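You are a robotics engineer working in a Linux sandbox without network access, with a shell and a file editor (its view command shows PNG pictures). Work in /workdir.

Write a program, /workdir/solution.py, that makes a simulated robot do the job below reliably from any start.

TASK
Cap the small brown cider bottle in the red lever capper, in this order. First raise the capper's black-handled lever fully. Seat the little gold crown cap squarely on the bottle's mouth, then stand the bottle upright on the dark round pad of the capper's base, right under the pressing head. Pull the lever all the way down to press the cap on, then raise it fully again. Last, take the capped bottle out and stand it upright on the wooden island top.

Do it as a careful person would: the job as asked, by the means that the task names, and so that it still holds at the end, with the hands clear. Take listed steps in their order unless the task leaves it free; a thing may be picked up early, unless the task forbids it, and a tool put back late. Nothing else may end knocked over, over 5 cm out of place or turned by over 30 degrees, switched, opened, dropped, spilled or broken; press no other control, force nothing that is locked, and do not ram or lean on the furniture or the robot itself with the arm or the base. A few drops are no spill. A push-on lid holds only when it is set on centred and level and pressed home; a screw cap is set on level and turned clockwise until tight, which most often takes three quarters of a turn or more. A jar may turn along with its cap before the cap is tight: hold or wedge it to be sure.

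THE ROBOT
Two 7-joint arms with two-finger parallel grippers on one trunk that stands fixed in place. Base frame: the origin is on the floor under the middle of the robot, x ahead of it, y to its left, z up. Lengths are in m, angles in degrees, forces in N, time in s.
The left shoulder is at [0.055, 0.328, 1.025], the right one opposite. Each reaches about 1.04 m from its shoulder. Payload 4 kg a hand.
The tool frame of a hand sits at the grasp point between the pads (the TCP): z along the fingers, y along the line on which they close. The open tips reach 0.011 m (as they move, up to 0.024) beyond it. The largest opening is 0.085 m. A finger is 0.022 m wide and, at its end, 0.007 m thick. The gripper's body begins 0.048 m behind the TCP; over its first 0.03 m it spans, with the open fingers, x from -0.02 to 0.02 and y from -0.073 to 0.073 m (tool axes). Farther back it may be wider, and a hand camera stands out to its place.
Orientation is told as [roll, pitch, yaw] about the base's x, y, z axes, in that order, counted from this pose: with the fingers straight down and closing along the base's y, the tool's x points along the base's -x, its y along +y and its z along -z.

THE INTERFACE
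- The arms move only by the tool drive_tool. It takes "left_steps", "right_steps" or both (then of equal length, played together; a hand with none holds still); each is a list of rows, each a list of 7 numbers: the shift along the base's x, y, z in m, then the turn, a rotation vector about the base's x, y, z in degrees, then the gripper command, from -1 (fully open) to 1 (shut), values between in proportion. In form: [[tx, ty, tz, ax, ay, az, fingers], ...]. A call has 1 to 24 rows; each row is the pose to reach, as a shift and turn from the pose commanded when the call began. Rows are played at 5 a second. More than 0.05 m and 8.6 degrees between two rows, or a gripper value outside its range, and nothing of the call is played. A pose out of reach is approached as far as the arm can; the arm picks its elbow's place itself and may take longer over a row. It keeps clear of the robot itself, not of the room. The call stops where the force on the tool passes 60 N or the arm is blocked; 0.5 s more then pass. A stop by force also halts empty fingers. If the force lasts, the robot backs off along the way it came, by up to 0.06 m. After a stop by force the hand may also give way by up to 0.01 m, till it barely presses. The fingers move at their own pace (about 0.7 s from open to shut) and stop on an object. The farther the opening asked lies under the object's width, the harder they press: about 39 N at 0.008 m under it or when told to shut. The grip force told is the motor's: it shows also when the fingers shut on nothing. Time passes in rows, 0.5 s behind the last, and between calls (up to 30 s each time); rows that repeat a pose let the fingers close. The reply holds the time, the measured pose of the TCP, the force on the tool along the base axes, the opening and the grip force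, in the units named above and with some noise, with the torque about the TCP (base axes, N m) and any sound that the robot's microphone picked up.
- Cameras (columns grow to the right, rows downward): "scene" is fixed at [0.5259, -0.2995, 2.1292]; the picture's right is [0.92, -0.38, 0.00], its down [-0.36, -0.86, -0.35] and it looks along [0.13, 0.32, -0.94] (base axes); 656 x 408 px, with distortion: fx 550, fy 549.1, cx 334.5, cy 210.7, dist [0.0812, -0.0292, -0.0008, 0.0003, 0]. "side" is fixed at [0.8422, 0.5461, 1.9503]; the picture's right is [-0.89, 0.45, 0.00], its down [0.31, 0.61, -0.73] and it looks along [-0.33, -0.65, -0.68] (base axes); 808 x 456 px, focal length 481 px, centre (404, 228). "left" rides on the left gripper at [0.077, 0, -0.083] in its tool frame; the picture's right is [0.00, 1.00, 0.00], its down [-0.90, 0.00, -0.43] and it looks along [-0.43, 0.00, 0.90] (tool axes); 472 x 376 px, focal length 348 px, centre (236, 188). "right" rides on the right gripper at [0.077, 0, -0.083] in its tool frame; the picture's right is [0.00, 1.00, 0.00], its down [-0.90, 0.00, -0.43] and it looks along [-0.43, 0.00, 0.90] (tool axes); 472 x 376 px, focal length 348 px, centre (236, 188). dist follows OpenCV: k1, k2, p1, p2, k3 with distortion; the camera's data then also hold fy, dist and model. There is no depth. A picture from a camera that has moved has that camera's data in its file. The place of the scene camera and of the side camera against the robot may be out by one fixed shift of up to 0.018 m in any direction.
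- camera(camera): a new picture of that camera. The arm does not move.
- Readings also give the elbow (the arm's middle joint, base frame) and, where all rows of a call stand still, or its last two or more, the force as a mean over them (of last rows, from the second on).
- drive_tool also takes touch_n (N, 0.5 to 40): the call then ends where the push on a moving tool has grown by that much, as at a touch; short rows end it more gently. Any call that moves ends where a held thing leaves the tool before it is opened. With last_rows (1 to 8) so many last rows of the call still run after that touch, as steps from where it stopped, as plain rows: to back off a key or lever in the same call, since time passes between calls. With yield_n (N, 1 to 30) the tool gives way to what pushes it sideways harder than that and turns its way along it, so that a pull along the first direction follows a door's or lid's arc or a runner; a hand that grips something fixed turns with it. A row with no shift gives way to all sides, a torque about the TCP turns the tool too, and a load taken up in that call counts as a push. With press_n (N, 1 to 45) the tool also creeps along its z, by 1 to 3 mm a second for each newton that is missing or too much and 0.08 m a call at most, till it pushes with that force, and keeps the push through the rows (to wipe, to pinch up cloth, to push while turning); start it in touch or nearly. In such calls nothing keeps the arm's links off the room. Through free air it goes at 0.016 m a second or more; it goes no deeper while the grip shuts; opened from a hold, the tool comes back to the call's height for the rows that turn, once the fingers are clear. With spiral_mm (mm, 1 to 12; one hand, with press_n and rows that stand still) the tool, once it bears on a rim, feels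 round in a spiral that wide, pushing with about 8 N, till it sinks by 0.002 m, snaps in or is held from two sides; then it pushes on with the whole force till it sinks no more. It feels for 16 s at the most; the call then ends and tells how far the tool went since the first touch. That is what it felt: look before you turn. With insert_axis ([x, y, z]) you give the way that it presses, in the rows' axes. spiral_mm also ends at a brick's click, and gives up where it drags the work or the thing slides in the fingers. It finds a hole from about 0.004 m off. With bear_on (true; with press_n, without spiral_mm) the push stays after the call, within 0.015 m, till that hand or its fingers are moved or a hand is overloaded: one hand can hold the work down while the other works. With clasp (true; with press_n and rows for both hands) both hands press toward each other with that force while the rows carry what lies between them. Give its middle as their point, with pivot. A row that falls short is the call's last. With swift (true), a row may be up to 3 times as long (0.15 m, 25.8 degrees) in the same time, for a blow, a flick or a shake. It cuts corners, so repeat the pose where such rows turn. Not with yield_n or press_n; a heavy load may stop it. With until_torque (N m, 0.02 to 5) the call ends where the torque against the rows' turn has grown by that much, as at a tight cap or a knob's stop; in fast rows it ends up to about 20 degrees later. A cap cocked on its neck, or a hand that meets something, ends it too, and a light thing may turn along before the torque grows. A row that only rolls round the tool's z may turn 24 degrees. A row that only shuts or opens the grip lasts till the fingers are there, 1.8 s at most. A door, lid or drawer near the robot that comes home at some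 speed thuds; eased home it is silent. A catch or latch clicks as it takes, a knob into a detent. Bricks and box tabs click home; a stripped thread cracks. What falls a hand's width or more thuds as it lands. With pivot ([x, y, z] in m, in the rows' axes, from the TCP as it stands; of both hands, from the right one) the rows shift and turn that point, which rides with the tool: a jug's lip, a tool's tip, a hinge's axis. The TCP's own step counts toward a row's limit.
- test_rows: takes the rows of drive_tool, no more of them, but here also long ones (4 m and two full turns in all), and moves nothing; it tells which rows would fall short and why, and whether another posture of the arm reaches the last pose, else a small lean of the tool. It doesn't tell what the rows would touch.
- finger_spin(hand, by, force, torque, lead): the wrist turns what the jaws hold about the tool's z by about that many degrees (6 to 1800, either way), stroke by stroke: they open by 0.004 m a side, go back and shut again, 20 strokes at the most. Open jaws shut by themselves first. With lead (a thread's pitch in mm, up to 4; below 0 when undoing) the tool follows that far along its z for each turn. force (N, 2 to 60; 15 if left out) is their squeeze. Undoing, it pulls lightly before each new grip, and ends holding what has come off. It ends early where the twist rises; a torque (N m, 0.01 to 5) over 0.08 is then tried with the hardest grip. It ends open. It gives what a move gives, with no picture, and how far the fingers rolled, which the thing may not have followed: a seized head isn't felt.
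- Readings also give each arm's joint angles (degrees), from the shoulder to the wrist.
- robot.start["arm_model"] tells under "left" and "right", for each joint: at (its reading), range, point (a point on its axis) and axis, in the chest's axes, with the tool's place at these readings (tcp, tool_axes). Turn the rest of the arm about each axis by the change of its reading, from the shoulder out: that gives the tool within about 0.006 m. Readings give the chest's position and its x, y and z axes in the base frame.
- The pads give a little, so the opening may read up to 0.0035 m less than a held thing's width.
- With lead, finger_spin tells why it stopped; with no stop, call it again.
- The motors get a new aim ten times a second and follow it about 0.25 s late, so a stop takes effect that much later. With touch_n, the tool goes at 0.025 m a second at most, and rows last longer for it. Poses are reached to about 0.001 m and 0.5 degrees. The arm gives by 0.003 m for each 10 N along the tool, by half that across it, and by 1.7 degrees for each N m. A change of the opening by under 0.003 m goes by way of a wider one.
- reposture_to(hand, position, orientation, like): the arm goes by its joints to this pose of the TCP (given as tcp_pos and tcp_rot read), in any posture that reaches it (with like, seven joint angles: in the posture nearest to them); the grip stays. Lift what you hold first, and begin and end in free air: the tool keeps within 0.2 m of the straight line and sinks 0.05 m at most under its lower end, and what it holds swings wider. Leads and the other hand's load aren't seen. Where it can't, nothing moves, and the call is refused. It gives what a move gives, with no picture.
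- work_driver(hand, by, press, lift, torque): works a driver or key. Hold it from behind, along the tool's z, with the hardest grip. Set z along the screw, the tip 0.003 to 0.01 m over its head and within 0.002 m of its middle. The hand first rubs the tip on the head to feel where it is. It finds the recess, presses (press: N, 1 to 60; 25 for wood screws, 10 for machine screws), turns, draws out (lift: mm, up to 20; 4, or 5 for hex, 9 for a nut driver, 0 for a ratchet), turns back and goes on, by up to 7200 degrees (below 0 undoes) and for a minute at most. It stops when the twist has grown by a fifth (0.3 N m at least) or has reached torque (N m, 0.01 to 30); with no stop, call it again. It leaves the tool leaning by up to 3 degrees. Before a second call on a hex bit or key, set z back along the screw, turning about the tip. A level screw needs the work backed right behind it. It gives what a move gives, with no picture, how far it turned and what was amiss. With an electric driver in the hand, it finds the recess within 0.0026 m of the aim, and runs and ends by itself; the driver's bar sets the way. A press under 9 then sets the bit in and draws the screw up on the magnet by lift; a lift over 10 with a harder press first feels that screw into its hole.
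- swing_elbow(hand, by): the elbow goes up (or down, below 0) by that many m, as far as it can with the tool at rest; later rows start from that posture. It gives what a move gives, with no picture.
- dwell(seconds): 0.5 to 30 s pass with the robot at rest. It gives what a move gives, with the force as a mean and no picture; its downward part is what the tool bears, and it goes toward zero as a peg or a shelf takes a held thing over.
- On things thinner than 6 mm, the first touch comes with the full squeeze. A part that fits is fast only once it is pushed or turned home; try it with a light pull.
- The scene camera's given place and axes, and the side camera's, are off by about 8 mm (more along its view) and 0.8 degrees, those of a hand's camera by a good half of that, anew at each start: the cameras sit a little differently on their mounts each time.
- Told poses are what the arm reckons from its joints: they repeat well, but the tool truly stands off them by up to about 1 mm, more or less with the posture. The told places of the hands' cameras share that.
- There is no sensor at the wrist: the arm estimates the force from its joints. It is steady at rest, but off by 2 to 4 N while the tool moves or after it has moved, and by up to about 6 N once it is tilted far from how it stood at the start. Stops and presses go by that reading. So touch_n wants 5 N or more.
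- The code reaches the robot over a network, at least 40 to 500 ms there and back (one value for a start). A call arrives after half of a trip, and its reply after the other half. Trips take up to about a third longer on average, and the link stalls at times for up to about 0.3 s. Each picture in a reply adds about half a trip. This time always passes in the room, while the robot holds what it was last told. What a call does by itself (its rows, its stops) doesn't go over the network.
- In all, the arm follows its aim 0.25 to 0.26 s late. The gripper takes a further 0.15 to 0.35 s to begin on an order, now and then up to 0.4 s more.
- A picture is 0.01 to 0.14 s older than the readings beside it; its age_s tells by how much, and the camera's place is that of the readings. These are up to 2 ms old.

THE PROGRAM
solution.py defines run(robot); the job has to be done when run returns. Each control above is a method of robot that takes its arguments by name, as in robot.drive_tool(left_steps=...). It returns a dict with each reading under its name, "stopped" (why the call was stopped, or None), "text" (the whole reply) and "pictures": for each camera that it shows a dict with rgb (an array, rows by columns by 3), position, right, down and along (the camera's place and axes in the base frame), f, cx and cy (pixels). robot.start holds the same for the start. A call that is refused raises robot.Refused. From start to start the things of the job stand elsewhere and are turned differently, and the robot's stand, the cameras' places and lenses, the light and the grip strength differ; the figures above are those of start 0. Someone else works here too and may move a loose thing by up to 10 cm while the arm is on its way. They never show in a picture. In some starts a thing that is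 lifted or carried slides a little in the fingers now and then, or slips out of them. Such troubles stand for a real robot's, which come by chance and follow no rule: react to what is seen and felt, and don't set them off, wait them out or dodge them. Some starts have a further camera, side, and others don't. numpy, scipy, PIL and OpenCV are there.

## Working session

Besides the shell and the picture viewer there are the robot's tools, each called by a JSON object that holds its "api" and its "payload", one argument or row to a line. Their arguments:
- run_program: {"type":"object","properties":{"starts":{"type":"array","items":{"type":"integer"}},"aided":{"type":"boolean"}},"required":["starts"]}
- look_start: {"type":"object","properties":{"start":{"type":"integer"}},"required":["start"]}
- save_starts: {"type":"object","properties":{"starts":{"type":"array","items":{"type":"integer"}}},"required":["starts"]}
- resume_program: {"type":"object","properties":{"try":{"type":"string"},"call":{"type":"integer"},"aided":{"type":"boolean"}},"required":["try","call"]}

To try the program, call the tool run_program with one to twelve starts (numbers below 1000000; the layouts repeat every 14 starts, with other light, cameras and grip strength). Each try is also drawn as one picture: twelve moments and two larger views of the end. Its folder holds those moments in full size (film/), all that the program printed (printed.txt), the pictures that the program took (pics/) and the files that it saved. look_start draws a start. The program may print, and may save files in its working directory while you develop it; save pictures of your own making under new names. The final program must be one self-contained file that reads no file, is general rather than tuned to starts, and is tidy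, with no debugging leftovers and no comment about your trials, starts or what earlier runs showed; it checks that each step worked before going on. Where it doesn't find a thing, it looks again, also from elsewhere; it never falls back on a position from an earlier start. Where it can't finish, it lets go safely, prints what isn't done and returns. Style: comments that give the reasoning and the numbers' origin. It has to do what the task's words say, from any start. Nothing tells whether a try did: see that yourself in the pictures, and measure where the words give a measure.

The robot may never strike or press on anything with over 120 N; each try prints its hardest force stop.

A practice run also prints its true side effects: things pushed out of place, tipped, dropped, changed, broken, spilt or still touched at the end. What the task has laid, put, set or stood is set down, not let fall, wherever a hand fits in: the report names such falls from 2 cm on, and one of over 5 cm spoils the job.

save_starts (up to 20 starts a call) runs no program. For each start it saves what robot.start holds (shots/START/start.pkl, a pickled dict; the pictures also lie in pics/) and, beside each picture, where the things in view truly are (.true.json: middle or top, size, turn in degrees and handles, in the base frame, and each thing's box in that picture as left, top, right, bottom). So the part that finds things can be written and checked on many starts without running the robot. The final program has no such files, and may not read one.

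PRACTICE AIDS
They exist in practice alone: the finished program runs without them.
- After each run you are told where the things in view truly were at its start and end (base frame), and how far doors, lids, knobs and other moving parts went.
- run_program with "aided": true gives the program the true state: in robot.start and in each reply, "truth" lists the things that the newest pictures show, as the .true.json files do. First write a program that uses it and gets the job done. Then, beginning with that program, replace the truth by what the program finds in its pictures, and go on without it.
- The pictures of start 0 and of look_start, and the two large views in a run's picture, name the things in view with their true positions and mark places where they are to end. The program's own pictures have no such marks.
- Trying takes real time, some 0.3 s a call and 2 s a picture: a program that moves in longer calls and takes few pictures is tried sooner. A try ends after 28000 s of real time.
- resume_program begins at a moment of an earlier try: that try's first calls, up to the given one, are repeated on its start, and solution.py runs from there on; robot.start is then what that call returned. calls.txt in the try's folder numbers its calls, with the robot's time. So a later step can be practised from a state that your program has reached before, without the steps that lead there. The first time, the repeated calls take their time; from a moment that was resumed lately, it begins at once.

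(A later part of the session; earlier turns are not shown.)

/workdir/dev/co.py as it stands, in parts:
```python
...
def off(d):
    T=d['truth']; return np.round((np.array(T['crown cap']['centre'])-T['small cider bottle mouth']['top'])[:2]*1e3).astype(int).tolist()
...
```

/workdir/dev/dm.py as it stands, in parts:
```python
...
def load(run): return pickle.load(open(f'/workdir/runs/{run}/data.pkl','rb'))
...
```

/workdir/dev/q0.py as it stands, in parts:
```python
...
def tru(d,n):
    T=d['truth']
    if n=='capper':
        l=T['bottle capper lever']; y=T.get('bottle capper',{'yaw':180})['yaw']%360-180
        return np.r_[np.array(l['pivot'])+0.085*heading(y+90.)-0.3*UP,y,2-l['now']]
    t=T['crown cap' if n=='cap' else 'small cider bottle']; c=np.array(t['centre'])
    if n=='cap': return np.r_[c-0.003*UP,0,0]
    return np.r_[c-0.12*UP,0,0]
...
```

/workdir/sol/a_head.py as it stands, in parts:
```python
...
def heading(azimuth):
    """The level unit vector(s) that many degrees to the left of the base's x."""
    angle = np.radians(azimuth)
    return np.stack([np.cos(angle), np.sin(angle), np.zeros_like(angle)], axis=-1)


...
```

```bash
cd /workdir && cat dev/q0.py dev/sm.py; cat dev/faults.py | head -80
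```

```text
"""Offline harness on data.pkl of the complete program."""
import sys,pickle,glob,os,numpy as np,cv2
from PIL import Image, ImageDraw
sys.path.insert(0,'/workdir/dev')
from dm import load,sheet
exec(''.join(open('/workdir/sol/'+f).read() for f in ('a_head.py','b_see.py','c_find.py','d_arm.py','e_job.py')))
class FA(Arm):
    def __init__(s,d): s.place,s.axes,s.eye,s.eye_axes,s.width,s.d=d['place'],d['axes'],d['eye'],d['eye_axes'],d['width'],d
    def picture(s): return s.d['pic']
def mk(d): return FA(d).look()
def tru(d,n):
    T=d['truth']
    if n=='capper':
        l=T['bottle capper lever']; y=T.get('bottle capper',{'yaw':180})['yaw']%360-180
        return np.r_[np.array(l['pivot'])+0.085*heading(y+90.)-0.3*UP,y,2-l['now']]
    t=T['crown cap' if n=='cap' else 'small cider bottle']; c=np.array(t['centre'])
    if n=='cap': return np.r_[c-0.003*UP,0,0]
    return np.r_[c-0.12*UP,0,0]
def over(v,outline,x,sc=1):
    px,nm,sh,shown=v.trace(outline,x); off,found=v.nearest_edges(px,nm,sh,1.5)
    im=Image.fromarray(v.rgb.astype('uint8')).resize((int(v.rgb.shape[1]*sc),int(v.rgb.shape[0]*sc)),Image.BICUBIC); dr=ImageDraw.Draw(im)
    for p,s,o,f in zip(px,shown,off,found):
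        p=(p+.5)*sc; dr.ellipse([p[0]-1.5,p[1]-1.5,p[0]+1.5,p[1]+1.5],fill=(0,0,255) if not s else (0,255,0) if f and abs(o)<1 else (255,0,255))
    return np.array(im)
OUT=dict(pad_rim=pad_rim_outline,plate=plate_outline,lever=lever_outline,bottle=bottle_outline,mouth=mouth_outline,cap=cap_outline,front_edge=front_edge_outline)
def show(items,nc=3,sc=1,out='/tmp/s.png'):
    ims=[]
    for run,k in items:
        d=load(run)[k]; v=mk(d); im=v.rgb
        ims+= [(over(v,OUT[n],r,sc),f'{run} {k} {d["tag"]} {n} {s:.2f}') for n,s,r,t,l in d['fits'] if r is not None and n in OUT] or [(cv2.resize(v.rgb,None,fx=sc,fy=sc),f'{run} {k} {d["tag"]}')]
    sheet(ims,out,nc)
if __name__=='__main__':
    show([(sys.argv[1],int(k)) for k in sys.argv[2:]])
"""Summary of logs: python dev/sm.py 015"""
import sys,glob,re,ast,collections,numpy as np
S=collections.defaultdict(list)
for f in sorted(sum((glob.glob(f'/workdir/runs/{p}*/log.txt') for p in sys.argv[1:]),[])):
    run=f.split('/')[-2]; tag=''
    for l in open(f):
        m=re.match(r'#(\d+) PIC (\d+) (\w+) (\S*)',l)
        if m: tag=m[4].replace('<lambda>','L'); pic=m[2]; continue
        if 'STOP' in l: print(run,l.strip())
        if 'sound' in l or 'heard' in l: print(run,l[:45],l[l.rindex(']')+1:].strip()[:100])
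        m=re.match(r'\s+fit (\w+) ([\d.]+)( REJECTED)?(.*)',l)
        if m:
            e=re.search(r'ERR (\[.*?\])',l); e=np.array(ast.literal_eval(e[1])) if e else np.zeros(3)
            if m[3]: print(run,'pic',pic,tag,l.strip()[:120])
            else: S[tag,m[1]].append((float(m[2]),np.hypot(*e[:2]),run[4:],pic))
for k,v in S.items():
    s=np.array([x[0] for x in v]); e=np.array([x[1] for x in v])
    print(f'{k[0]:34s}{k[1]:11s} n{len(v):3d} sup min {s.min():.2f} ({v[s.argmin()][2]}:{v[s.argmin()][3]}) med {np.median(s):.2f}  err med {np.median(e):.1f} max {e.max():.1f} ({v[e.argmax()][2]}:{v[e.argmax()][3]})')


# ---- fault injection (development only)
_LAY = {(599,-27):0,(564,-13):1,(555,19):2,(619,15):3,(621,-78):4,(577,-102):5,(605,65):6,(644,12):7,(564,-35):8,(552,-3):9,(630,-107):10,(548,-30):11,(590,53):12,(612,-103):13}
_F = dict(n=None, done=False)
def _fire(n):
    if _F['n'] == n and not _F['done']:
        _F['done'] = True; print('FAULT', n); _log('FAULT', n); return True
    return False
def _wrap(cls, name, before=None, after=None):
    f = getattr(cls, name)
    def g(self, *a, **k):
        if before: before(self, *a, **k)
        r = f(self, *a, **k)
        if after: after(self, *a, **k)
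        return r
    g.__name__ = name; setattr(cls, name, g)
def _td(self, h, d):
    if self.side == 'left' and self.load is not None:
        if _fire('off6'): self.shift(np.array([0.004, 0.0045, 0]))
        if _fire('off10'): self.shift(np.array([-0.003, -0.0095, 0]))
    if self.side == 'right' and _J[0].at_pad(self.load_pose()) and _fire('pad8'): self.shift(np.array([-0.005, 0.006, 0]))
_wrap(Arm, 'touch_down', _td)
def _drop(arm, w):
    o = arm.opening; arm.grip(w); arm.grip(o)
def _wc(self):
    if _fire('drop_low'): _drop(self.left, 0.04)
    if self.left.aim[2] > 1.1 and _fire('drop_high'): _drop(self.left, 0.04)
_wrap(Job, 'watch_cap', _wc)
def _pc(self):
    if _fire('bottle_before'): self.bottle = self.bottle + [0.03, -0.06, 0, 0, 0]
_wrap(Job, 'put_cap', _pc)
def _bp(self):
    if _fire('bottle_after'): self.bottle = self.bottle + [0.04, 0.05, 0, 0, 0]
    if _fire('capper'): self.capper = self.capper + [0.02, 0.025, 0, 0, 0]
_wrap(Job, 'bottle_to_pad', _bp)
def _rl(self):
    if _fire('bare'): self.capped = True
_wrap(Job, 'raise_lever', None, _rl)
def _bb(self, foot, azimuth, step=0.015):
    a = self.right
    if step > 0.01 and level_distance(a.load_pose(), self.bottle) > 0.05 and plate_gap(self.capper, a.load_pose()) > 0.035:
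        if _fire('tilt'):
            p = (a.aim, a.aim_axes); a.follow([(a.aim + 0.01 * UP, turn(np.radians(-22) * a.aim_axes[:, 1]) @ a.aim_axes)]); a.move(p)
        if _fire('release'): _drop(a, 0.066)
_wrap(Job, 'bring_bottle', _bb)
_cm = check_mouth
def check_mouth(view, bottle): return None if _F['n'] == 'giveup' else _cm(view, bottle)
_ch = check_held_cap
def check_held_cap(view, cap):
    if _fire('badgrip_low') or cap[2] > 1.0 and _fire('badgrip_high'): return None
    return _ch(view, cap)
_run2 = run
def run(robot):
    c = [t for t in robot.start['truth'] if t['name'] == 'crown cap'][0]['centre']
    lay = min(_LAY, key=lambda k: np.hypot(k[0] - 1e3 * c[0], k[1] - 1e3 * c[1]))
    _F['n'] = FAULTS.get(_LAY[lay]); _run2(robot)
```

```bash
cd /workdir/dev && cat co.py && cat > q20.py <<'E'
from q0 import *
np.set_printoptions(precision=1,suppress=True,linewidth=200)
for run in sorted(os.path.basename(p) for a in sys.argv[1:] for p in glob.glob(f'/workdir/runs/{a}*')):
    D=load(run)
    pl=[(r,tru(d,'capper')) for d in D for n,s,r,t,l in d['fits'] if n=='plate' and d['cam']=='right'][0]
    lv=[(r,tru(d,'capper')) for d in D for n,s,r,t,l in d['fits'] if n=='lever' and d['tag'].startswith(('work_lever<raise','turn_lever'))][:3]
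    pb=[(d,r) for d in D for n,s,r,t,l in d['fits'] if n=='bottle' and d['tag'].startswith('look_at_bottle<put')]
    if not pb: continue
    d=pb[0][0]; off=(tru(d,'bottle')-tru(d,'capper'))[:2]*1e3
    al=heading(pl[1][3]+90)[:2]; ac=heading(pl[1][3])[:2]
    print(run[9:], 'plate err', ((pl[0]-pl[1])[:3]*1e3).round(1), 'lever-plate', np.array([((r-pl[0])[:2]@al)*1e3 for r,t in lv]).round(1), 'bottle off across/along', round(off@ac,1), round(off@al,1))
E
python q20.py 017 018 021 023 024
```

```text
from q0 import *
def off(d):
    T=d['truth']; return np.round((np.array(T['crown cap']['centre'])-T['small cider bottle mouth']['top'])[:2]*1e3).astype(int).tolist()
for run in sorted(os.path.basename(p) for a in sys.argv[1:] for p in glob.glob(f'/workdir/runs/{a}*')):
    D=load(run); out=[]; prev=None
    for k,d in enumerate(D):
        if d['tag'].startswith(('put_cap','inspect','work_lever<press')):
            o=off(d); s=f"{d['tag'][0]}{o[0]},{o[1]}"
            if d['tag'].startswith('work'): s+='/b%.1f'%(level_distance(tru(d,'bottle'),tru(d,'capper'))*1e3)
            out.append(s)
    print(run[9:],*out)
203 plate err [ 0.7 -0.4  1. ] lever-plate [ 0.7  1.1 -1. ] bottle off across/along 1.0 -0.0
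205 plate err [ 0.5 -0.3  1.3] lever-plate [ 0.7  0.9 -0.1] bottle off across/along 1.0 0.0
212 plate err [-1.   1.2  0.4] lever-plate [-1.6 -1.2 -1.6] bottle off across/along -2.0 2.0
213 plate err [1.8 1.9 1.7] lever-plate [-1.5  0.3 -2.4] bottle off across/along 2.0 1.0
214 plate err [0.5 0.9 1.2] lever-plate [-0.2  0.3 -1.3] bottle off across/along 0.0 -0.0
215 plate err [ 1.6  0.1 -0.1] lever-plate [ 0.5  1.  -1.3] bottle off across/along 2.0 -0.0
216 plate err [-0.   0.  -1.3] lever-plate [-0.5  0.1 -1. ] bottle off across/along 1.0 -0.0
217 plate err [1.  0.9 3.6] lever-plate [ 0.3  1.2 -1.1] bottle off across/along 0.0 1.0
218 plate err [-0.5  0.8 -0.6] lever-plate [-0.2 -0.9 -1.2] bottle off across/along -3.0 2.0
219 plate err [-1.   0.3  0.6] lever-plate [ 0.2 -1.  -0.7] bottle off across/along -1.0 -0.0
220 plate err [ 3.2 -0.1  0.2] lever-plate [1.6 3.1 0.3] bottle off across/along 3.0 -1.0
221 plate err [-0.2  1.1  1.5] lever-plate [ 0.4  0.2 -1.2] bottle off across/along 0.0 0.0
222 plate err [-0.8  0.3  1.5] lever-plate [ 0.3  0.8 -0.6] bottle off across/along -2.0 1.0
223 plate err [ 3.1 -0.6  3.4] lever-plate [-0.6  1.1 -1.6] bottle off across/along 2.0 -0.0
224 plate err [0.7 0.4 0.8] lever-plate [ 0.   0.1 -0.4] bottle off across/along 1.0 1.0
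225 plate err [-0.1  1.6  1.9] lever-plate [-1.3 -0.8 -1.3] bottle off across/along -1.0 2.0
226 plate err [0.8 1.4 2. ] lever-plate [ 0.1 -0.  -1.3] bottle off across/along 0.0 1.0
227 plate err [ 0.1  0.7 -0.9] lever-plate [-0.6 -0.7 -1.7] bottle off across/along 2.0 2.0
228 plate err [ 0.1 -2.4 -1.6] lever-plate [ 1.   0.3 -1.7] bottle off across/along 2.0 -1.0
229 plate err [-0.5  1.9  1.9] lever-plate [-2.4 -2.1 -2.8] bottle off across/along 0.0 3.0
236 plate err [0.7 0.7 1.9] lever-plate [-0.5  0.  -1.8] bottle off across/along 1.0 1.0
237 plate err [ 0.2 -0.4 -0.4] lever-plate [-0.3 -0.3 -1.4] bottle off across/along 1.0 -0.0
238 plate err [-0.2  1.7  0.9] lever-plate [-1.7 -1.9 -2.3] bottle off across/along 0.0 2.0
239 plate err [0.3 1.  0.5] lever-plate [-0.7 -0.1 -1.5] bottle off across/along 1.0 1.0
240 plate err [0.9 1.2 2.5] lever-plate [-0.1 -0.4 -1.4] bottle off across/along 1.0 1.0
241 plate err [ 0.   0.1 -0.8] lever-plate [-0.1  0.1 -0.9] bottle off across/along 1.0 0.0
242 plate err [ 0.8 -0.9  1. ] lever-plate [ 0.6  1.2 -0.2] bottle off across/along 1.0 -0.0
243 plate err [-0.3  1.6  2. ] lever-plate [-1.7 -1.2 -3. ] bottle off across/along 0.0 2.0
244 plate err [0.7 1.4 1.8] lever-plate [-0.5 -0.1 -1.7] bottle off across/along 1.0 1.0
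245 plate err [ 0.9 -0.   0.1] lever-plate [-0.3  0.2 -1.2] bottle off across/along 1.0 -0.0
246 plate err [-0.5  3.1 -0. ] lever-plate [-2.  -2.3 -2.9] bottle off across/along 0.0 3.0
247 plate err [-0.1  0.2  0.9] lever-plate [ 0.1  0.3 -0.6] bottle off across/along 1.0 0.0
300 plate err [ 0.4 -0.2  0.7] lever-plate [-0.7  0.  -0.9] bottle off across/along 0.0 1.0
301 plate err [0.8 1.  1.8] lever-plate [-0.6  1.5 -1.3] bottle off across/along 1.0 1.0
302 plate err [0.  0.5 0.5] lever-plate [-0.2  0.5 -1.7] bottle off across/along 0.0 1.0
303 plate err [-0.6  0.3  1.3] lever-plate [-0.2 -0.2 -0.3] bottle off across/along 0.0 0.0
304 plate err [ 1.4 -0.5 -0.4] lever-plate [ 0.6  0.9 -0.6] bottle off across/along 2.0 -0.0
305 plate err [-0.7  0.4  0.5] lever-plate [-0.1 -0.3 -1.1] bottle off across/along -1.0 -0.0
306 plate err [0.6 1.4 1.3] lever-plate [-1.1 -0.2 -1.3] bottle off across/along 0.0 1.0
307 plate err [0.9 1.4 0.1] lever-plate [-0.3 -0.6 -1.6] bottle off across/along 1.0 2.0
308 plate err [-1.4  3.5 -3.4] lever-plate [-1.7 -1.6 -1.4] bottle off across/along 0.0 2.0
309 plate err [0.5 0.8 1.5] lever-plate [ 0.3 -0.2 -1.3] bottle off across/along 1.0 1.0
311 plate err [-1.2  2.1  0.3] lever-plate [-2.5 -1.9 -1.8] bottle off across/along -2.0 2.0
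310 plate err [ 0.8 -0.4  0.5] lever-plate [ 0.6  0.3 -1.1] bottle off across/along 2.0 0.0
322 plate err [-2.1  3.  -1.5] lever-plate [-3.  -2.8 -3. ] bottle off across/along 0.0 1.0
323 plate err [ 0.4 -0.5  6.9] lever-plate [-4.1 -3.4 -4.8] bottle off across/along 1.0 4.0
```

```bash
cd /workdir && ls -t dev | head -70; ls runs | awk -F_ '{print $1}' | uniq -c; ls runs/023_start300; cat runs/023_start300/calls.txt | tail -50
```

```text
q20.py
faults.py
q18.py
q17.py
q16.py
q15.py
q14.py
q13.py
q12.py
q11.py
co.py
ed.py
sl.py
q10.py
lg.py
q9.py
q8.py
q0.py
q7.py
q5.py
q6.py
q4.py
q3.py
q2.py
q1.py
sm.py
t.py
p4.py
p3.py
p2.py
p0.py
p1.py
g3.py
g2.pkl
g2.py
m0.pkl
g1.py
lab.py
tagsheet.py
e6.py
dm.py
e4.py
e5.py
base.py
k3.py
crop.py
e3.py
e2h.py
e2.py
k2.py
mont.py
e1.py
kin.py
      1 002
      1 003
      1 004
      1 005
      1 006
      1 007
      1 008
      3 009
      1 010
      3 011
      3 012
     10 013
      2 014
     12 015
      4 016
      8 017
     12 018
     12 019
      1 020
     12 021
      8 022
     12 023
      3 024
calls.txt
data.pkl
film
film.png
log.txt
pics
printed.txt
solution.py
116 148.6 s drive_tool
117 150.4 s drive_tool
118 151.6 s drive_tool
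119 151.7 s camera
120 152.6 s drive_tool
121 153.4 s drive_tool
122 153.5 s camera
123 154.4 s drive_tool
124 156.9 s drive_tool
125 157.0 s camera
126 159.5 s drive_tool
127 159.6 s camera
128 161.2 s drive_tool
129 161.3 s camera
130 162.9 s drive_tool
131 162.9 s camera
132 165.2 s drive_tool
133 167.0 s drive_tool
134 167.1 s camera
135 167.4 s camera
136 168.9 s drive_tool
137 169.1 s camera
138 171.0 s drive_tool
139 171.1 s camera
140 173.0 s drive_tool
141 173.1 s camera
142 175.0 s drive_tool
143 175.1 s camera
144 177.1 s drive_tool
145 177.2 s camera
146 177.5 s camera
147 179.1 s drive_tool
148 179.9 s drive_tool
149 180.8 s drive_tool
150 181.5 s drive_tool
151 182.3 s drive_tool
152 183.3 s drive_tool
153 184.1 s drive_tool
154 184.8 s drive_tool
155 185.7 s drive_tool
156 187.2 s drive_tool
157 188.0 s drive_tool
158 188.8 s drive_tool
159 190.8 s drive_tool
160 193.0 s drive_tool
161 193.1 s camera
162 195.1 s drive_tool
163 195.2 s camera
164 199.1 s drive_tool
165 199.9 s drive_tool
```

```bash
cd /workdir && grep -n "^#14[0-4]" runs/023_start300/log.txt; cat > solution.py <<'E'
import numpy as np
from scipy.spatial.transform import Rotation as R
def run(robot):
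    def show(r):
        print([(t['name'],t.get('centre',t.get('top')),t.get('tilt')) for t in r.get('truth',[]) if 'cap' in t['name'] and 'capper' not in t['name'] or 'cider' in t['name']])
    s=robot.start
    ax=R.from_euler('xyz',s['right_tcp_rot'],degrees=True).as_matrix()@np.diag([-1,1,-1.])
    z=ax[:,2]
    show(robot.camera(camera='scene'))
    robot.drive_tool(right_steps=[[-0.01*i,0,0.02*i,0,0,0,1] for i in range(1,6)])
    robot.drive_tool(right_steps=[[0,0,0,*(z*5*i),1] for i in range(1,21)])
    show(robot.camera(camera='scene'))
    robot.drive_tool(right_steps=[[0,0,0.02*(i%2),0,0,0,1] for i in range(1,11)])
    show(robot.camera(camera='scene'))
E
```

```text
194:#140 t173 r bring_bottle<put_bottle          [0.6406 0.0924 0.9914] F [-2.1, -0.9, 0.2] w 0.0616 J [63, 47, 22, 110, -32, -52, -1]
195:#141 PIC 47 right bring_bottle<put_bottle TRUE b[644.  95. 907.] 0 c[ 644.   95. 1147.] 0
197:#142 t175 r bring_bottle<put_bottle          [0.6221 0.1804 0.9912] F [-0.4, -2.7, -3.0] w 0.0616 J [61, 48, 19, 105, -16, -51, -6]
198:#143 PIC 48 right bring_bottle<put_bottle TRUE b[625. 183. 906.] 0 c[ 625.  183. 1146.] 0
200:#144 t177 r bring_bottle<put_bottle          [0.6036 0.2682 0.991 ] F [-1.1, -2.4, -3.0] w 0.0616 J [56, 50, 13, 96, 1, -47, -11]
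```

{"api": "resume_program", "payload": {
  "try": "023_start300",
  "call": 142,
  "aided": true
}}

```text
start 300: the program ran to its end; ended at 184 s after 6 calls; force stops 0; side effects: small cider tipped; crown cap tipped; small cider is still touched; picture: runs/025_start300/film.png
truly, at the start (base frame, m): bottle capper lever middle [0.73, -0.024, 1.13], turned to 10.0 degrees (shut -88.0, open 10.0); crown cap middle [0.605, 0.065, 0.863], turned 73.0 degrees; small cider bottle mouth top [0.65, 0.266, 1.1], turned 15.0 degrees; small cider bottle middle [0.65, 0.266, 0.98], turned 15.0 degrees; bottle capper bottle stand top [0.73, -0.101, 0.88], turned -180.0 degrees; bottling island top [0.6, 0.05, 0.86], turned 90.0 degrees
truly, at the end (base frame, m): bottle capper lever middle [0.73, -0.179, 1.325], turned to -88.0 degrees (shut -88.0, open 10.0); crown cap middle [0.641, 0.077, 0.863], turned 5.0 degrees; small cider bottle mouth top [0.636, 0.042, 1.068], turned 31.0 degrees; small cider bottle middle [0.588, 0.151, 1.086], turned 31.0 degrees; bottle capper bottle stand top [0.73, -0.101, 0.88], turned -180.0 degrees; bottling island top [0.6, 0.05, 0.86], turned 90.0 degrees; cider vat tap middle [0.864, 0.289, 1.055], turned to 0.0 degrees (shut 0.0, open 60.0); bottle capper middle [0.73, -0.031, 1.017], turned -180.0 degrees; tasting glass middle [0.847, 0.289, 0.903], turned 90.0 degrees; bottling island middle top drawer middle [0.656, 0.17, 0.732], slid to 0.0 (shut 0.0, open 0.19); cider vat middle [0.984, 0.289, 1.112], turned -90.0 degrees
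truly, parts that move: bottle capper lever turns from -88 (shut) to 10 (open) degrees: 10 at the start, -88 to 10 on the way, -88 at the end; cider vat tap turns from 0 (shut) to 60 (open) degrees: 0 at the start, 0 to 0 on the way, 0 at the end; bottling island middle top drawer slides from 0 (shut) to 190 (open) mm: 0 at the start, 0 to 0 on the way, 0 at the end; cider vat lid turns from 0 (shut) to 100 (open) degrees: -0 at the start, -0 to -0 on the way, -0 at the end; bottling island middle middle drawer slides from 0 (shut) to 190 (open) mm: 0 at the start, 0 to 0 on the way, 0 at the end; bottling island right top drawer slides from 0 (shut) to 190 (open) mm: -0 at the start, -0 to -0 on the way, -0 at the end
[('crown cap', [0.625, 0.183, 1.149], 0), ('small cider bottle mouth', [0.625, 0.183, 1.146], None), ('small cider bottle', [0.625, 0.183, 1.026], 0), ('cider vat tap', [0.864, 0.289, 1.055], None), ('cider vat', [0.984, 0.289, 1.112], 0)]
[('crown cap', [0.641, 0.077, 0.863], 180), ('small cider bottle mouth', [0.636, 0.042, 1.068], None), ('small cider bottle', [0.589, 0.15, 1.086], 99), ('cider vat tap', [0.864, 0.289, 1.055], None), ('cider vat', [0.984, 0.289, 1.112], 0)]
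[('crown cap', [0.641, 0.077, 0.863], 180), ('small cider bottle mouth', [0.636, 0.042, 1.068], None), ('small cider bottle', [0.588, 0.151, 1.086], 99), ('cider vat tap', [0.864, 0.289, 1.055], None), ('cider vat', [0.984, 0.289, 1.112], 0)]
```

```bash
cd /workdir && for r in 002 003 004 005 006 007 008 010 020; do for d in runs/${r}_*; do echo "=== $d $(wc -l < $d/solution.py)"; tail -c 900 $d/printed.txt; done; done
```

```text
=== runs/002_start0 59
back (most recent call last):
  File "<frozen runpy>", line 203, in _run_module_as_main
  File "<frozen runpy>", line 88, in _run_code
  File "solution.py", line 48, in run
    b.look('right',cap,[0.43,0,-0.9],0.16,[-1,0,0])
    ~~~~~~^^^^^^^^^^^^^^^^^^^^^^^^^^^^^^^^^^^^^^^^^
  File "solution.py", line 37, in look
    s.move(h,np.array(target)-along*dist-Q@CAM_P,Q); s.show(h,'look'); return s.pic(h)
    ~~~~~~^^^^^^^^^^^^^^^^^^^^^^^^^^^^^^^^^^^^^^^^^
  File "solution.py", line 25, in move
    p0,Q0=s.pose(h); Q=Q0 if Q is None else Q; p=np.array(p,float)
          ~~~~~~^^^
  File "solution.py", line 13, in pose
    def pose(s,h): return np.array(s.last[h+'_tcp_pos']),rot_of(s.last[h+'_tcp_rot'])
                                   ~~~~~~^^^^^^^^^^^^^^
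KeyError: 'right_tcp_pos'
=== runs/003_start0 70
w 0.0851 0.1 J [34.4, 28.9, -1.0, 105.8, 18.0, 11.0, -21.9] el [0.2312, 0.2199, 1.3932] stop None
 t 27.2 left [0.5611, -0.005, 0.9183] [0.1, 34.8, 150.2] F [-0.7, -0.4, -0.8] T [-0.06, -0.1, 0.09] w 0.034 0.0 J [34.4, 28.9, -1.0, 105.8, 18.0, 11.1, -21.9] el [0.2312, 0.2199, 1.3932] stop None
 t 29.2 left [0.5611, -0.005, 0.9183] [0.1, 34.8, 150.2] F [-0.2, -0.6, -0.6] T [-0.04, -0.03, 0.03] w 0.0 31.4 J [34.4, 28.9, -1.0, 105.8, 18.0, 11.1, -21.9] el [0.23, 0.2201, 1.3928] stop None
view t 39.6 right [0.6242, -0.1149, 1.1334] [178.8, 75.2, -1.1] F [0.5, -1.2, -1.7] T [0.21, -0.17, 0.13] w 0.0851 0.0 J [21.4, 40.9, -23.9, 126.4, -32.6, -101.5, 22.2] el [0.317, -0.2359, 1.345] stop None
view t 42.3 right [0.4835, -0.0083, 1.0425] [-179.5, 79.9, 55.4] F [1.8, -2.5, -1.4] T [0.32, 0.08, 0.51] w 0.0851 0.0 J [8.4, 50.6, -10.0, 141.4, 42.1, -103.7, 13.6] el [0.3819, -0.288, 1.293] stop None
=== runs/004_start0 101
 0.18] w 0.0616 38.1 J [-11.2, 35.8, 2.3, 118.9, -104.0, 68.1, 154.0] el [0.301, 0.383, 1.3661] stop None
   TRUE bottle capper lever [0.77, -0.203, 1.324] -86.0 None None
   TRUE crown cap [0.6, -0.03, 0.863] None 0 [0.86, 0.866]
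   TRUE small cider bottle [0.606, 0.166, 1.015] None 0 [0.895, 1.135]
down t 106.3 left [0.7677, -0.1069, 0.9849] [0.7, 74.7, 125.8] F [0.2, -1.5, -7.2] T [-0.25, -0.07, 0.16] w 0.0616 38.3 J [17.3, 53.3, -4.4, 79.0, -120.1, 38.1, 140.7] el [0.383, 0.2349, 1.2769] stop None
   TRUE bottle capper lever [0.77, -0.203, 1.324] -86.0 None None
   TRUE crown cap [0.6, -0.03, 0.863] None 0 [0.86, 0.866]
   TRUE small cider bottle [0.77, -0.112, 1.0] None 0 [0.88, 1.12]
 t 113.6 left [0.5504, 0.2491, 1.0993] [0.5, 74.8, 125.8] F [0.7, -1.5, -2.0] T [-0.17, -0.16, -0.02] w 0.0851 0.1 J [-21.6, 20.9, 7.4, 118.2, -86.7, 76.1, 137.4] el [0.1979, 0.3911, 1.4182] stop None
=== runs/005_start0 115
], 0, [0.86, 0.866]), ('ottle', [0.765, -0.108, 1.0], 0, [0.88, 1.12])]
-14.0 t 157.6 right [0.7673, 0.0465, 1.0997] [86.3, -7.0, -61.7] F [0.8, -1.4, -2.3] T [0.41, -0.13, 0.25] w 0.0304 0.0 J [21, 41, -11, 95, -3, -42, 106] err [-0.1  0.3 -0. ]
   TRUE [('lever', [[0.769, -0.238, 1.425]], -87.4, None), ('n cap', [0.671, 0.021, 0.863], 0, [0.86, 0.866]), ('ottle', [0.765, -0.108, 1.0], 0, [0.88, 1.12])]
-15.5 t 159.3 right [0.7674, 0.0446, 1.0935] [85.5, -8.4, -61.6] F [1.1, -0.8, -0.8] T [0.31, 0.07, 0.2] w 0.0304 0.2 J [21, 41, -10, 95, -3, -42, 107] err [0.  0.1 0.1]
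   TRUE [('lever', [[0.769, -0.238, 1.425]], -87.4, None), ('n cap', [0.671, 0.021, 0.863], 0, [0.86, 0.866]), ('ottle', [0.765, -0.108, 1.0], 0, [0.88, 1.12])]
   TRUE [('lever', [[0.769, -0.238, 1.425]], -87.4, None), ('n cap', [0.671, 0.021, 0.863], 0, [0.86, 0.866]), ('ottle', [0.765, -0.108, 1.0], 0, [0.88, 1.12])]
=== runs/006_start0 121
, 1.1494] [91.2, -3.1, -62.2] F [3.7, 1.4, 25.2] T [0.43, 0.13, 0.43] w 0.0336 12.5 J [21, 39, -12, 93, -3, -44, 103] err [ 1.4  1.2 32.7]
   TRUE [('lever', [[0.77, 0.07, 1.155]], 3.1, None), ('n cap', [0.77, -0.111, 1.121], 3, [1.117, 1.125]), ('ottle', [0.771, -0.11, 1.0], 0, [0.88, 1.12])]
STOP stopped in row 4 (right hand): the arm was blocked (hand on something outside); the commanded pose is now the measured one
-12 t 132.2 right [0.7687, 0.0501, 1.156] [91.5, -4.8, -61.9] F [-1.1, -1.5, 4.8] T [0.36, 0.03, 0.38] w 0.0312 3.4 J [21, 39, -12, 93, -2, -43, 104] err [0. 0. 0.]
   TRUE [('lever', [[0.77, 0.07, 1.16]], 2.0, None), ('n cap', [0.77, -0.11, 1.122], 1, [1.119, 1.126]), ('ottle', [0.771, -0.11, 1.0], 0, [0.88, 1.12])]
   TRUE [('lever', [[0.77, -0.185, 1.425]], -85.9, None), ('n cap', [0.77, -0.11, 1.123], 0, [1.12, 1.126]), ('ottle', [0.771, -0.11, 1.0], 0, [0.88, 1.12])]
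=== runs/007_start0 83
, 1.126]), ('ottle', [0.771, -0.11, 1.0], 0, [0.88, 1.12])]
Traceback (most recent call last):
  File "solution.py", line 79, in run
    b.rows('right',[lever(piv,e) for e in np.linspace(0,90,24)[1:]]); extra(b); tr(b)
    ~~~~~~^^^^^^^^^^^^^^^^^^^^^^^^^^^^^^^^^^^^^^^^^^^^^^^^^^^^^^^^^^
  File "solution.py", line 30, in rows
    s.last=s.r.drive_tool(**{h+'_steps':rows},**kw)
           ~~~~~~~~~~~~~~^^^^^^^^^^^^^^^^^^^^^^^^^^
Refused: row 1 steps farther than a row can; nothing moved
=== runs/008_start0 83
cap', [0.77, -0.111, 1.121], 2, [1.117, 1.125]), ('ottle', [0.771, -0.11, 1.0], 0, [0.88, 1.12])]
   | ["right joints allow a turn about the tool's z of: [340.0, -360.0]"]
   TRUE [('lever', [[0.77, -0.195, 1.425]], -88.0, None), ('n cap', [0.77, -0.11, 1.123], 0, [1.12, 1.126]), ('ottle', [0.771, -0.11, 1.0], 0, [0.88, 1.12])]
 t 143.4 left [0.7623, -0.0978, 1.1366] [-0.3, 74.8, 124.6] F [0.6, -1.6, -0.9] T [-0.15, 0.05, 0.0] w 0.0308 38.8 J [18, 41, -3, 73, -96, 34, 110] err [ 0.1  1.1 -0.5]
 t 145.4 left [0.7625, -0.0981, 1.1488] [-0.3, 74.8, 124.6] F [0.1, -2.4, -1.4] T [-0.07, 0.08, 0.06] w 0.0308 38.7 J [18, 40, -2, 72, -94, 34, 107] err [ 0.3  0.8 -0.3]
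   | ["left joints allow a turn about the tool's z of: [70.0, -280.0]"]
   TRUE [('lever', [[0.77, -0.195, 1.425]], -88.0, None), ('n cap', [0.77, -0.11, 1.135], 0, [1.132, 1.138]), ('ottle', [0.771, -0.11, 1.0], 0, [0.88, 1.12])]
=== runs/010_start7 81

left 0.05 0 -22 it found no way there; nothing moved
left 0.05 -0.08 -15 it found no way there; nothing moved
left 0.05 -0.12 -10 it found no way there; nothing moved
left 0.1 -0.1 -15 it found no way there; nothing moved
rows up t 32.5 left [0.5201, 0.3302, 1.43] [179.9, 67.9, -10.2] F [2.7, -2.8, 2.9] T [0.21, 0.37, 0.19] w 0.0853 0.0 J [59, -29, 45, 128, 2, -40, 20] err [0.1 0.2 0. ]
rows back t 35.1 left [0.4696, 0.2702, 1.3002] [0.3, 50.1, 165.4] F [1.7, 0.2, 3.2] T [0.37, 0.46, -0.07] w 0.0853 0.0 J [13, -18, 8, 94, -7, 54, 12] err [-0.4  0.2  0.2]
rows up t 37.6 left [0.5202, 0.3301, 1.4299] [-179.7, 68.2, -9.9] F [2.5, -2.8, 3.7] T [0.38, 0.41, 0.25] w 0.0853 0.1 J [60, -30, 45, 128, 0, -39, 23] err [ 0.2  0.1 -0.1]
rows back t 40.3 left [0.4697, 0.27, 1.3] [0.2, 49.7, 165.4] F [2.1, -1.3, 1.8] T [0.51, 0.51, 0.11] w 0.0853 0.0 J [9, -18, 5, 94, -9, 55, 14] err [-0.3  0.   0. ]
=== runs/020_start224 15
er bottle', None, [0.771, -0.11, 1.0], 0), ('bottle capper bottle stand', None, None, None), ('bottle capper', None, [0.77, -0.04, 1.017], 0), ('cider vat tap', 0.0, [0.904, 0.28, 1.055], None), ('cider vat', None, [1.024, 0.28, 1.112], 0), ('cider vat lid', -0.0, [1.045, 0.28, 1.246], None)]
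[{'name': 'bottle capper lever', 'centre': [0.77, -0.03, 1.153], 'handles': [[0.77, 0.07, 1.159]], 'moves': 'turns', 'axis': [-1.0, 0.0, 0.0], 'pivot': [0.77, -0.195, 1.16], 'now': 2.3, 'shut_open': [-88.0, 10.0]}, {'name': 'crown cap', 'centre': [0.771, -0.11, 1.122], 'size': [0.031, 0.029, 0.006], 'yaw': -156.0, 'tilt': 2, 'foot_top_z': [1.118, 1.126]}, {'name': 'bottle capper bottle stand', 'top': [0.77, -0.11, 0.88], 'size': [0.07, 0.07], 'yaw': -180.0}, {'name': 'bottle capper', 'centre': [0.77, -0.04, 1.017], 'size': [0.14, 0.38, 0.315], 'yaw': -180.0, 'tilt': 0, 'foot_top_z': [0.86, 1.175]}]
```

```bash
cd /workdir && tail -40 runs/020_*/solution.py; grep -n "turn_lever<work" runs/023_start300/log.txt; cat start0/pics/000_scene.true.json 2>/dev/null | head -100; ls shots/0 shots/0/pics
```

```text
import numpy as np
def run(robot):
    def show(tag, r):
        lev=[t for t in r.get('truth',[]) if 'lever' in t['name']]
        print(tag, r['t'], r['right_tcp_pos'], r['right_wrist_force'], r['right_width'], r.get('heard'), r['stopped'], [(t.get('now')) for t in lev])
    def pic(tag):
        r=robot.camera(camera='scene'); 
        print(tag, [(t['name'], t.get('now'), t.get('centre'), t.get('tilt')) for t in r['truth'] if any(w in t['name'] for w in ('capper','cap','cider'))])
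    show('start', robot.start); pic('start')
    f = 1-2*0.029/0.085
    for n in (32, 40, 40):
        r=robot.drive_tool(right_steps=[[0,0,0,0,0,0,f]]*15, press_n=n, insert_axis=[0,0,-1], bear_on=True)
        show(f'press {n}', r); print(r['text'][-400:]); pic(f'press {n}')
    r=robot.camera(camera='left')
    print([t for t in r['truth'] if 'cap' in t['name']])
28:#20 t35 r turn_lever<work_lever            [0.7289 0.059  1.1248] F [-0.1, -1.1, 3.7] w 0.0853 J [62, 44, 49, 102, 7, -46, 55]
29:#21 PIC 8 right turn_lever<work_lever TRUE b[650. 266. 860.] 0 c[605.  65. 860.] 0
31:#22 t37 r turn_lever<work_lever            [0.7286 0.0589 1.1251] F [0.3, -1.4, 3.5] w 0.0297 J [62, 44, 49, 102, 7, -46, 55]
34:#25 t46 r turn_lever<work_lever            [ 0.7268 -0.1888  1.4095] F [-2.4, -3.2, 4.4] w 0.0853 J [47, 23, 35, 99, -26, -56, 4]
35:#26 t47 r turn_lever<work_lever            [ 0.6475 -0.1838  1.3676] F [-1.7, -3.5, 4.9] w 0.0853 J [54, 18, 33, 116, -29, -70, 7]
151:#110 t132 r turn_lever<work_lever            [ 0.7265 -0.1872  1.4086] F [-2.1, -3.1, 4.9] w 0.0848 J [51, 24, 41, 100, -26, -55, 2]
152:#111 PIC 36 right turn_lever<work_lever TRUE b[ 730. -100.  880.] 0 c[ 730. -100. 1120.] 0
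154:#112 t134 r turn_lever<work_lever            [ 0.7263 -0.1871  1.4088] F [-1.6, -2.0, 4.3] w 0.0292 J [51, 24, 41, 100, -26, -55, 2]
159:#117 t150 r turn_lever<work_lever            [ 0.7252 -0.1894  1.4088] F [-1.5, -4.3, 4.2] w 0.0853 J [52, 24, 42, 100, -27, -55, 1]
160:#118 t152 r turn_lever<work_lever            [ 0.6457 -0.1843  1.3662] F [-0.7, -3.2, 5.4] w 0.0853 J [59, 18, 40, 116, -29, -68, 4]
shots/0:
pics
start.pkl

shots/0/pics:
000_left.json
000_left.png
000_left.true.json
000_right.json
000_right.png
000_right.true.json
000_scene.json
000_scene.png
000_scene.true.json
000_side.json
000_side.png
000_side.true.json
```

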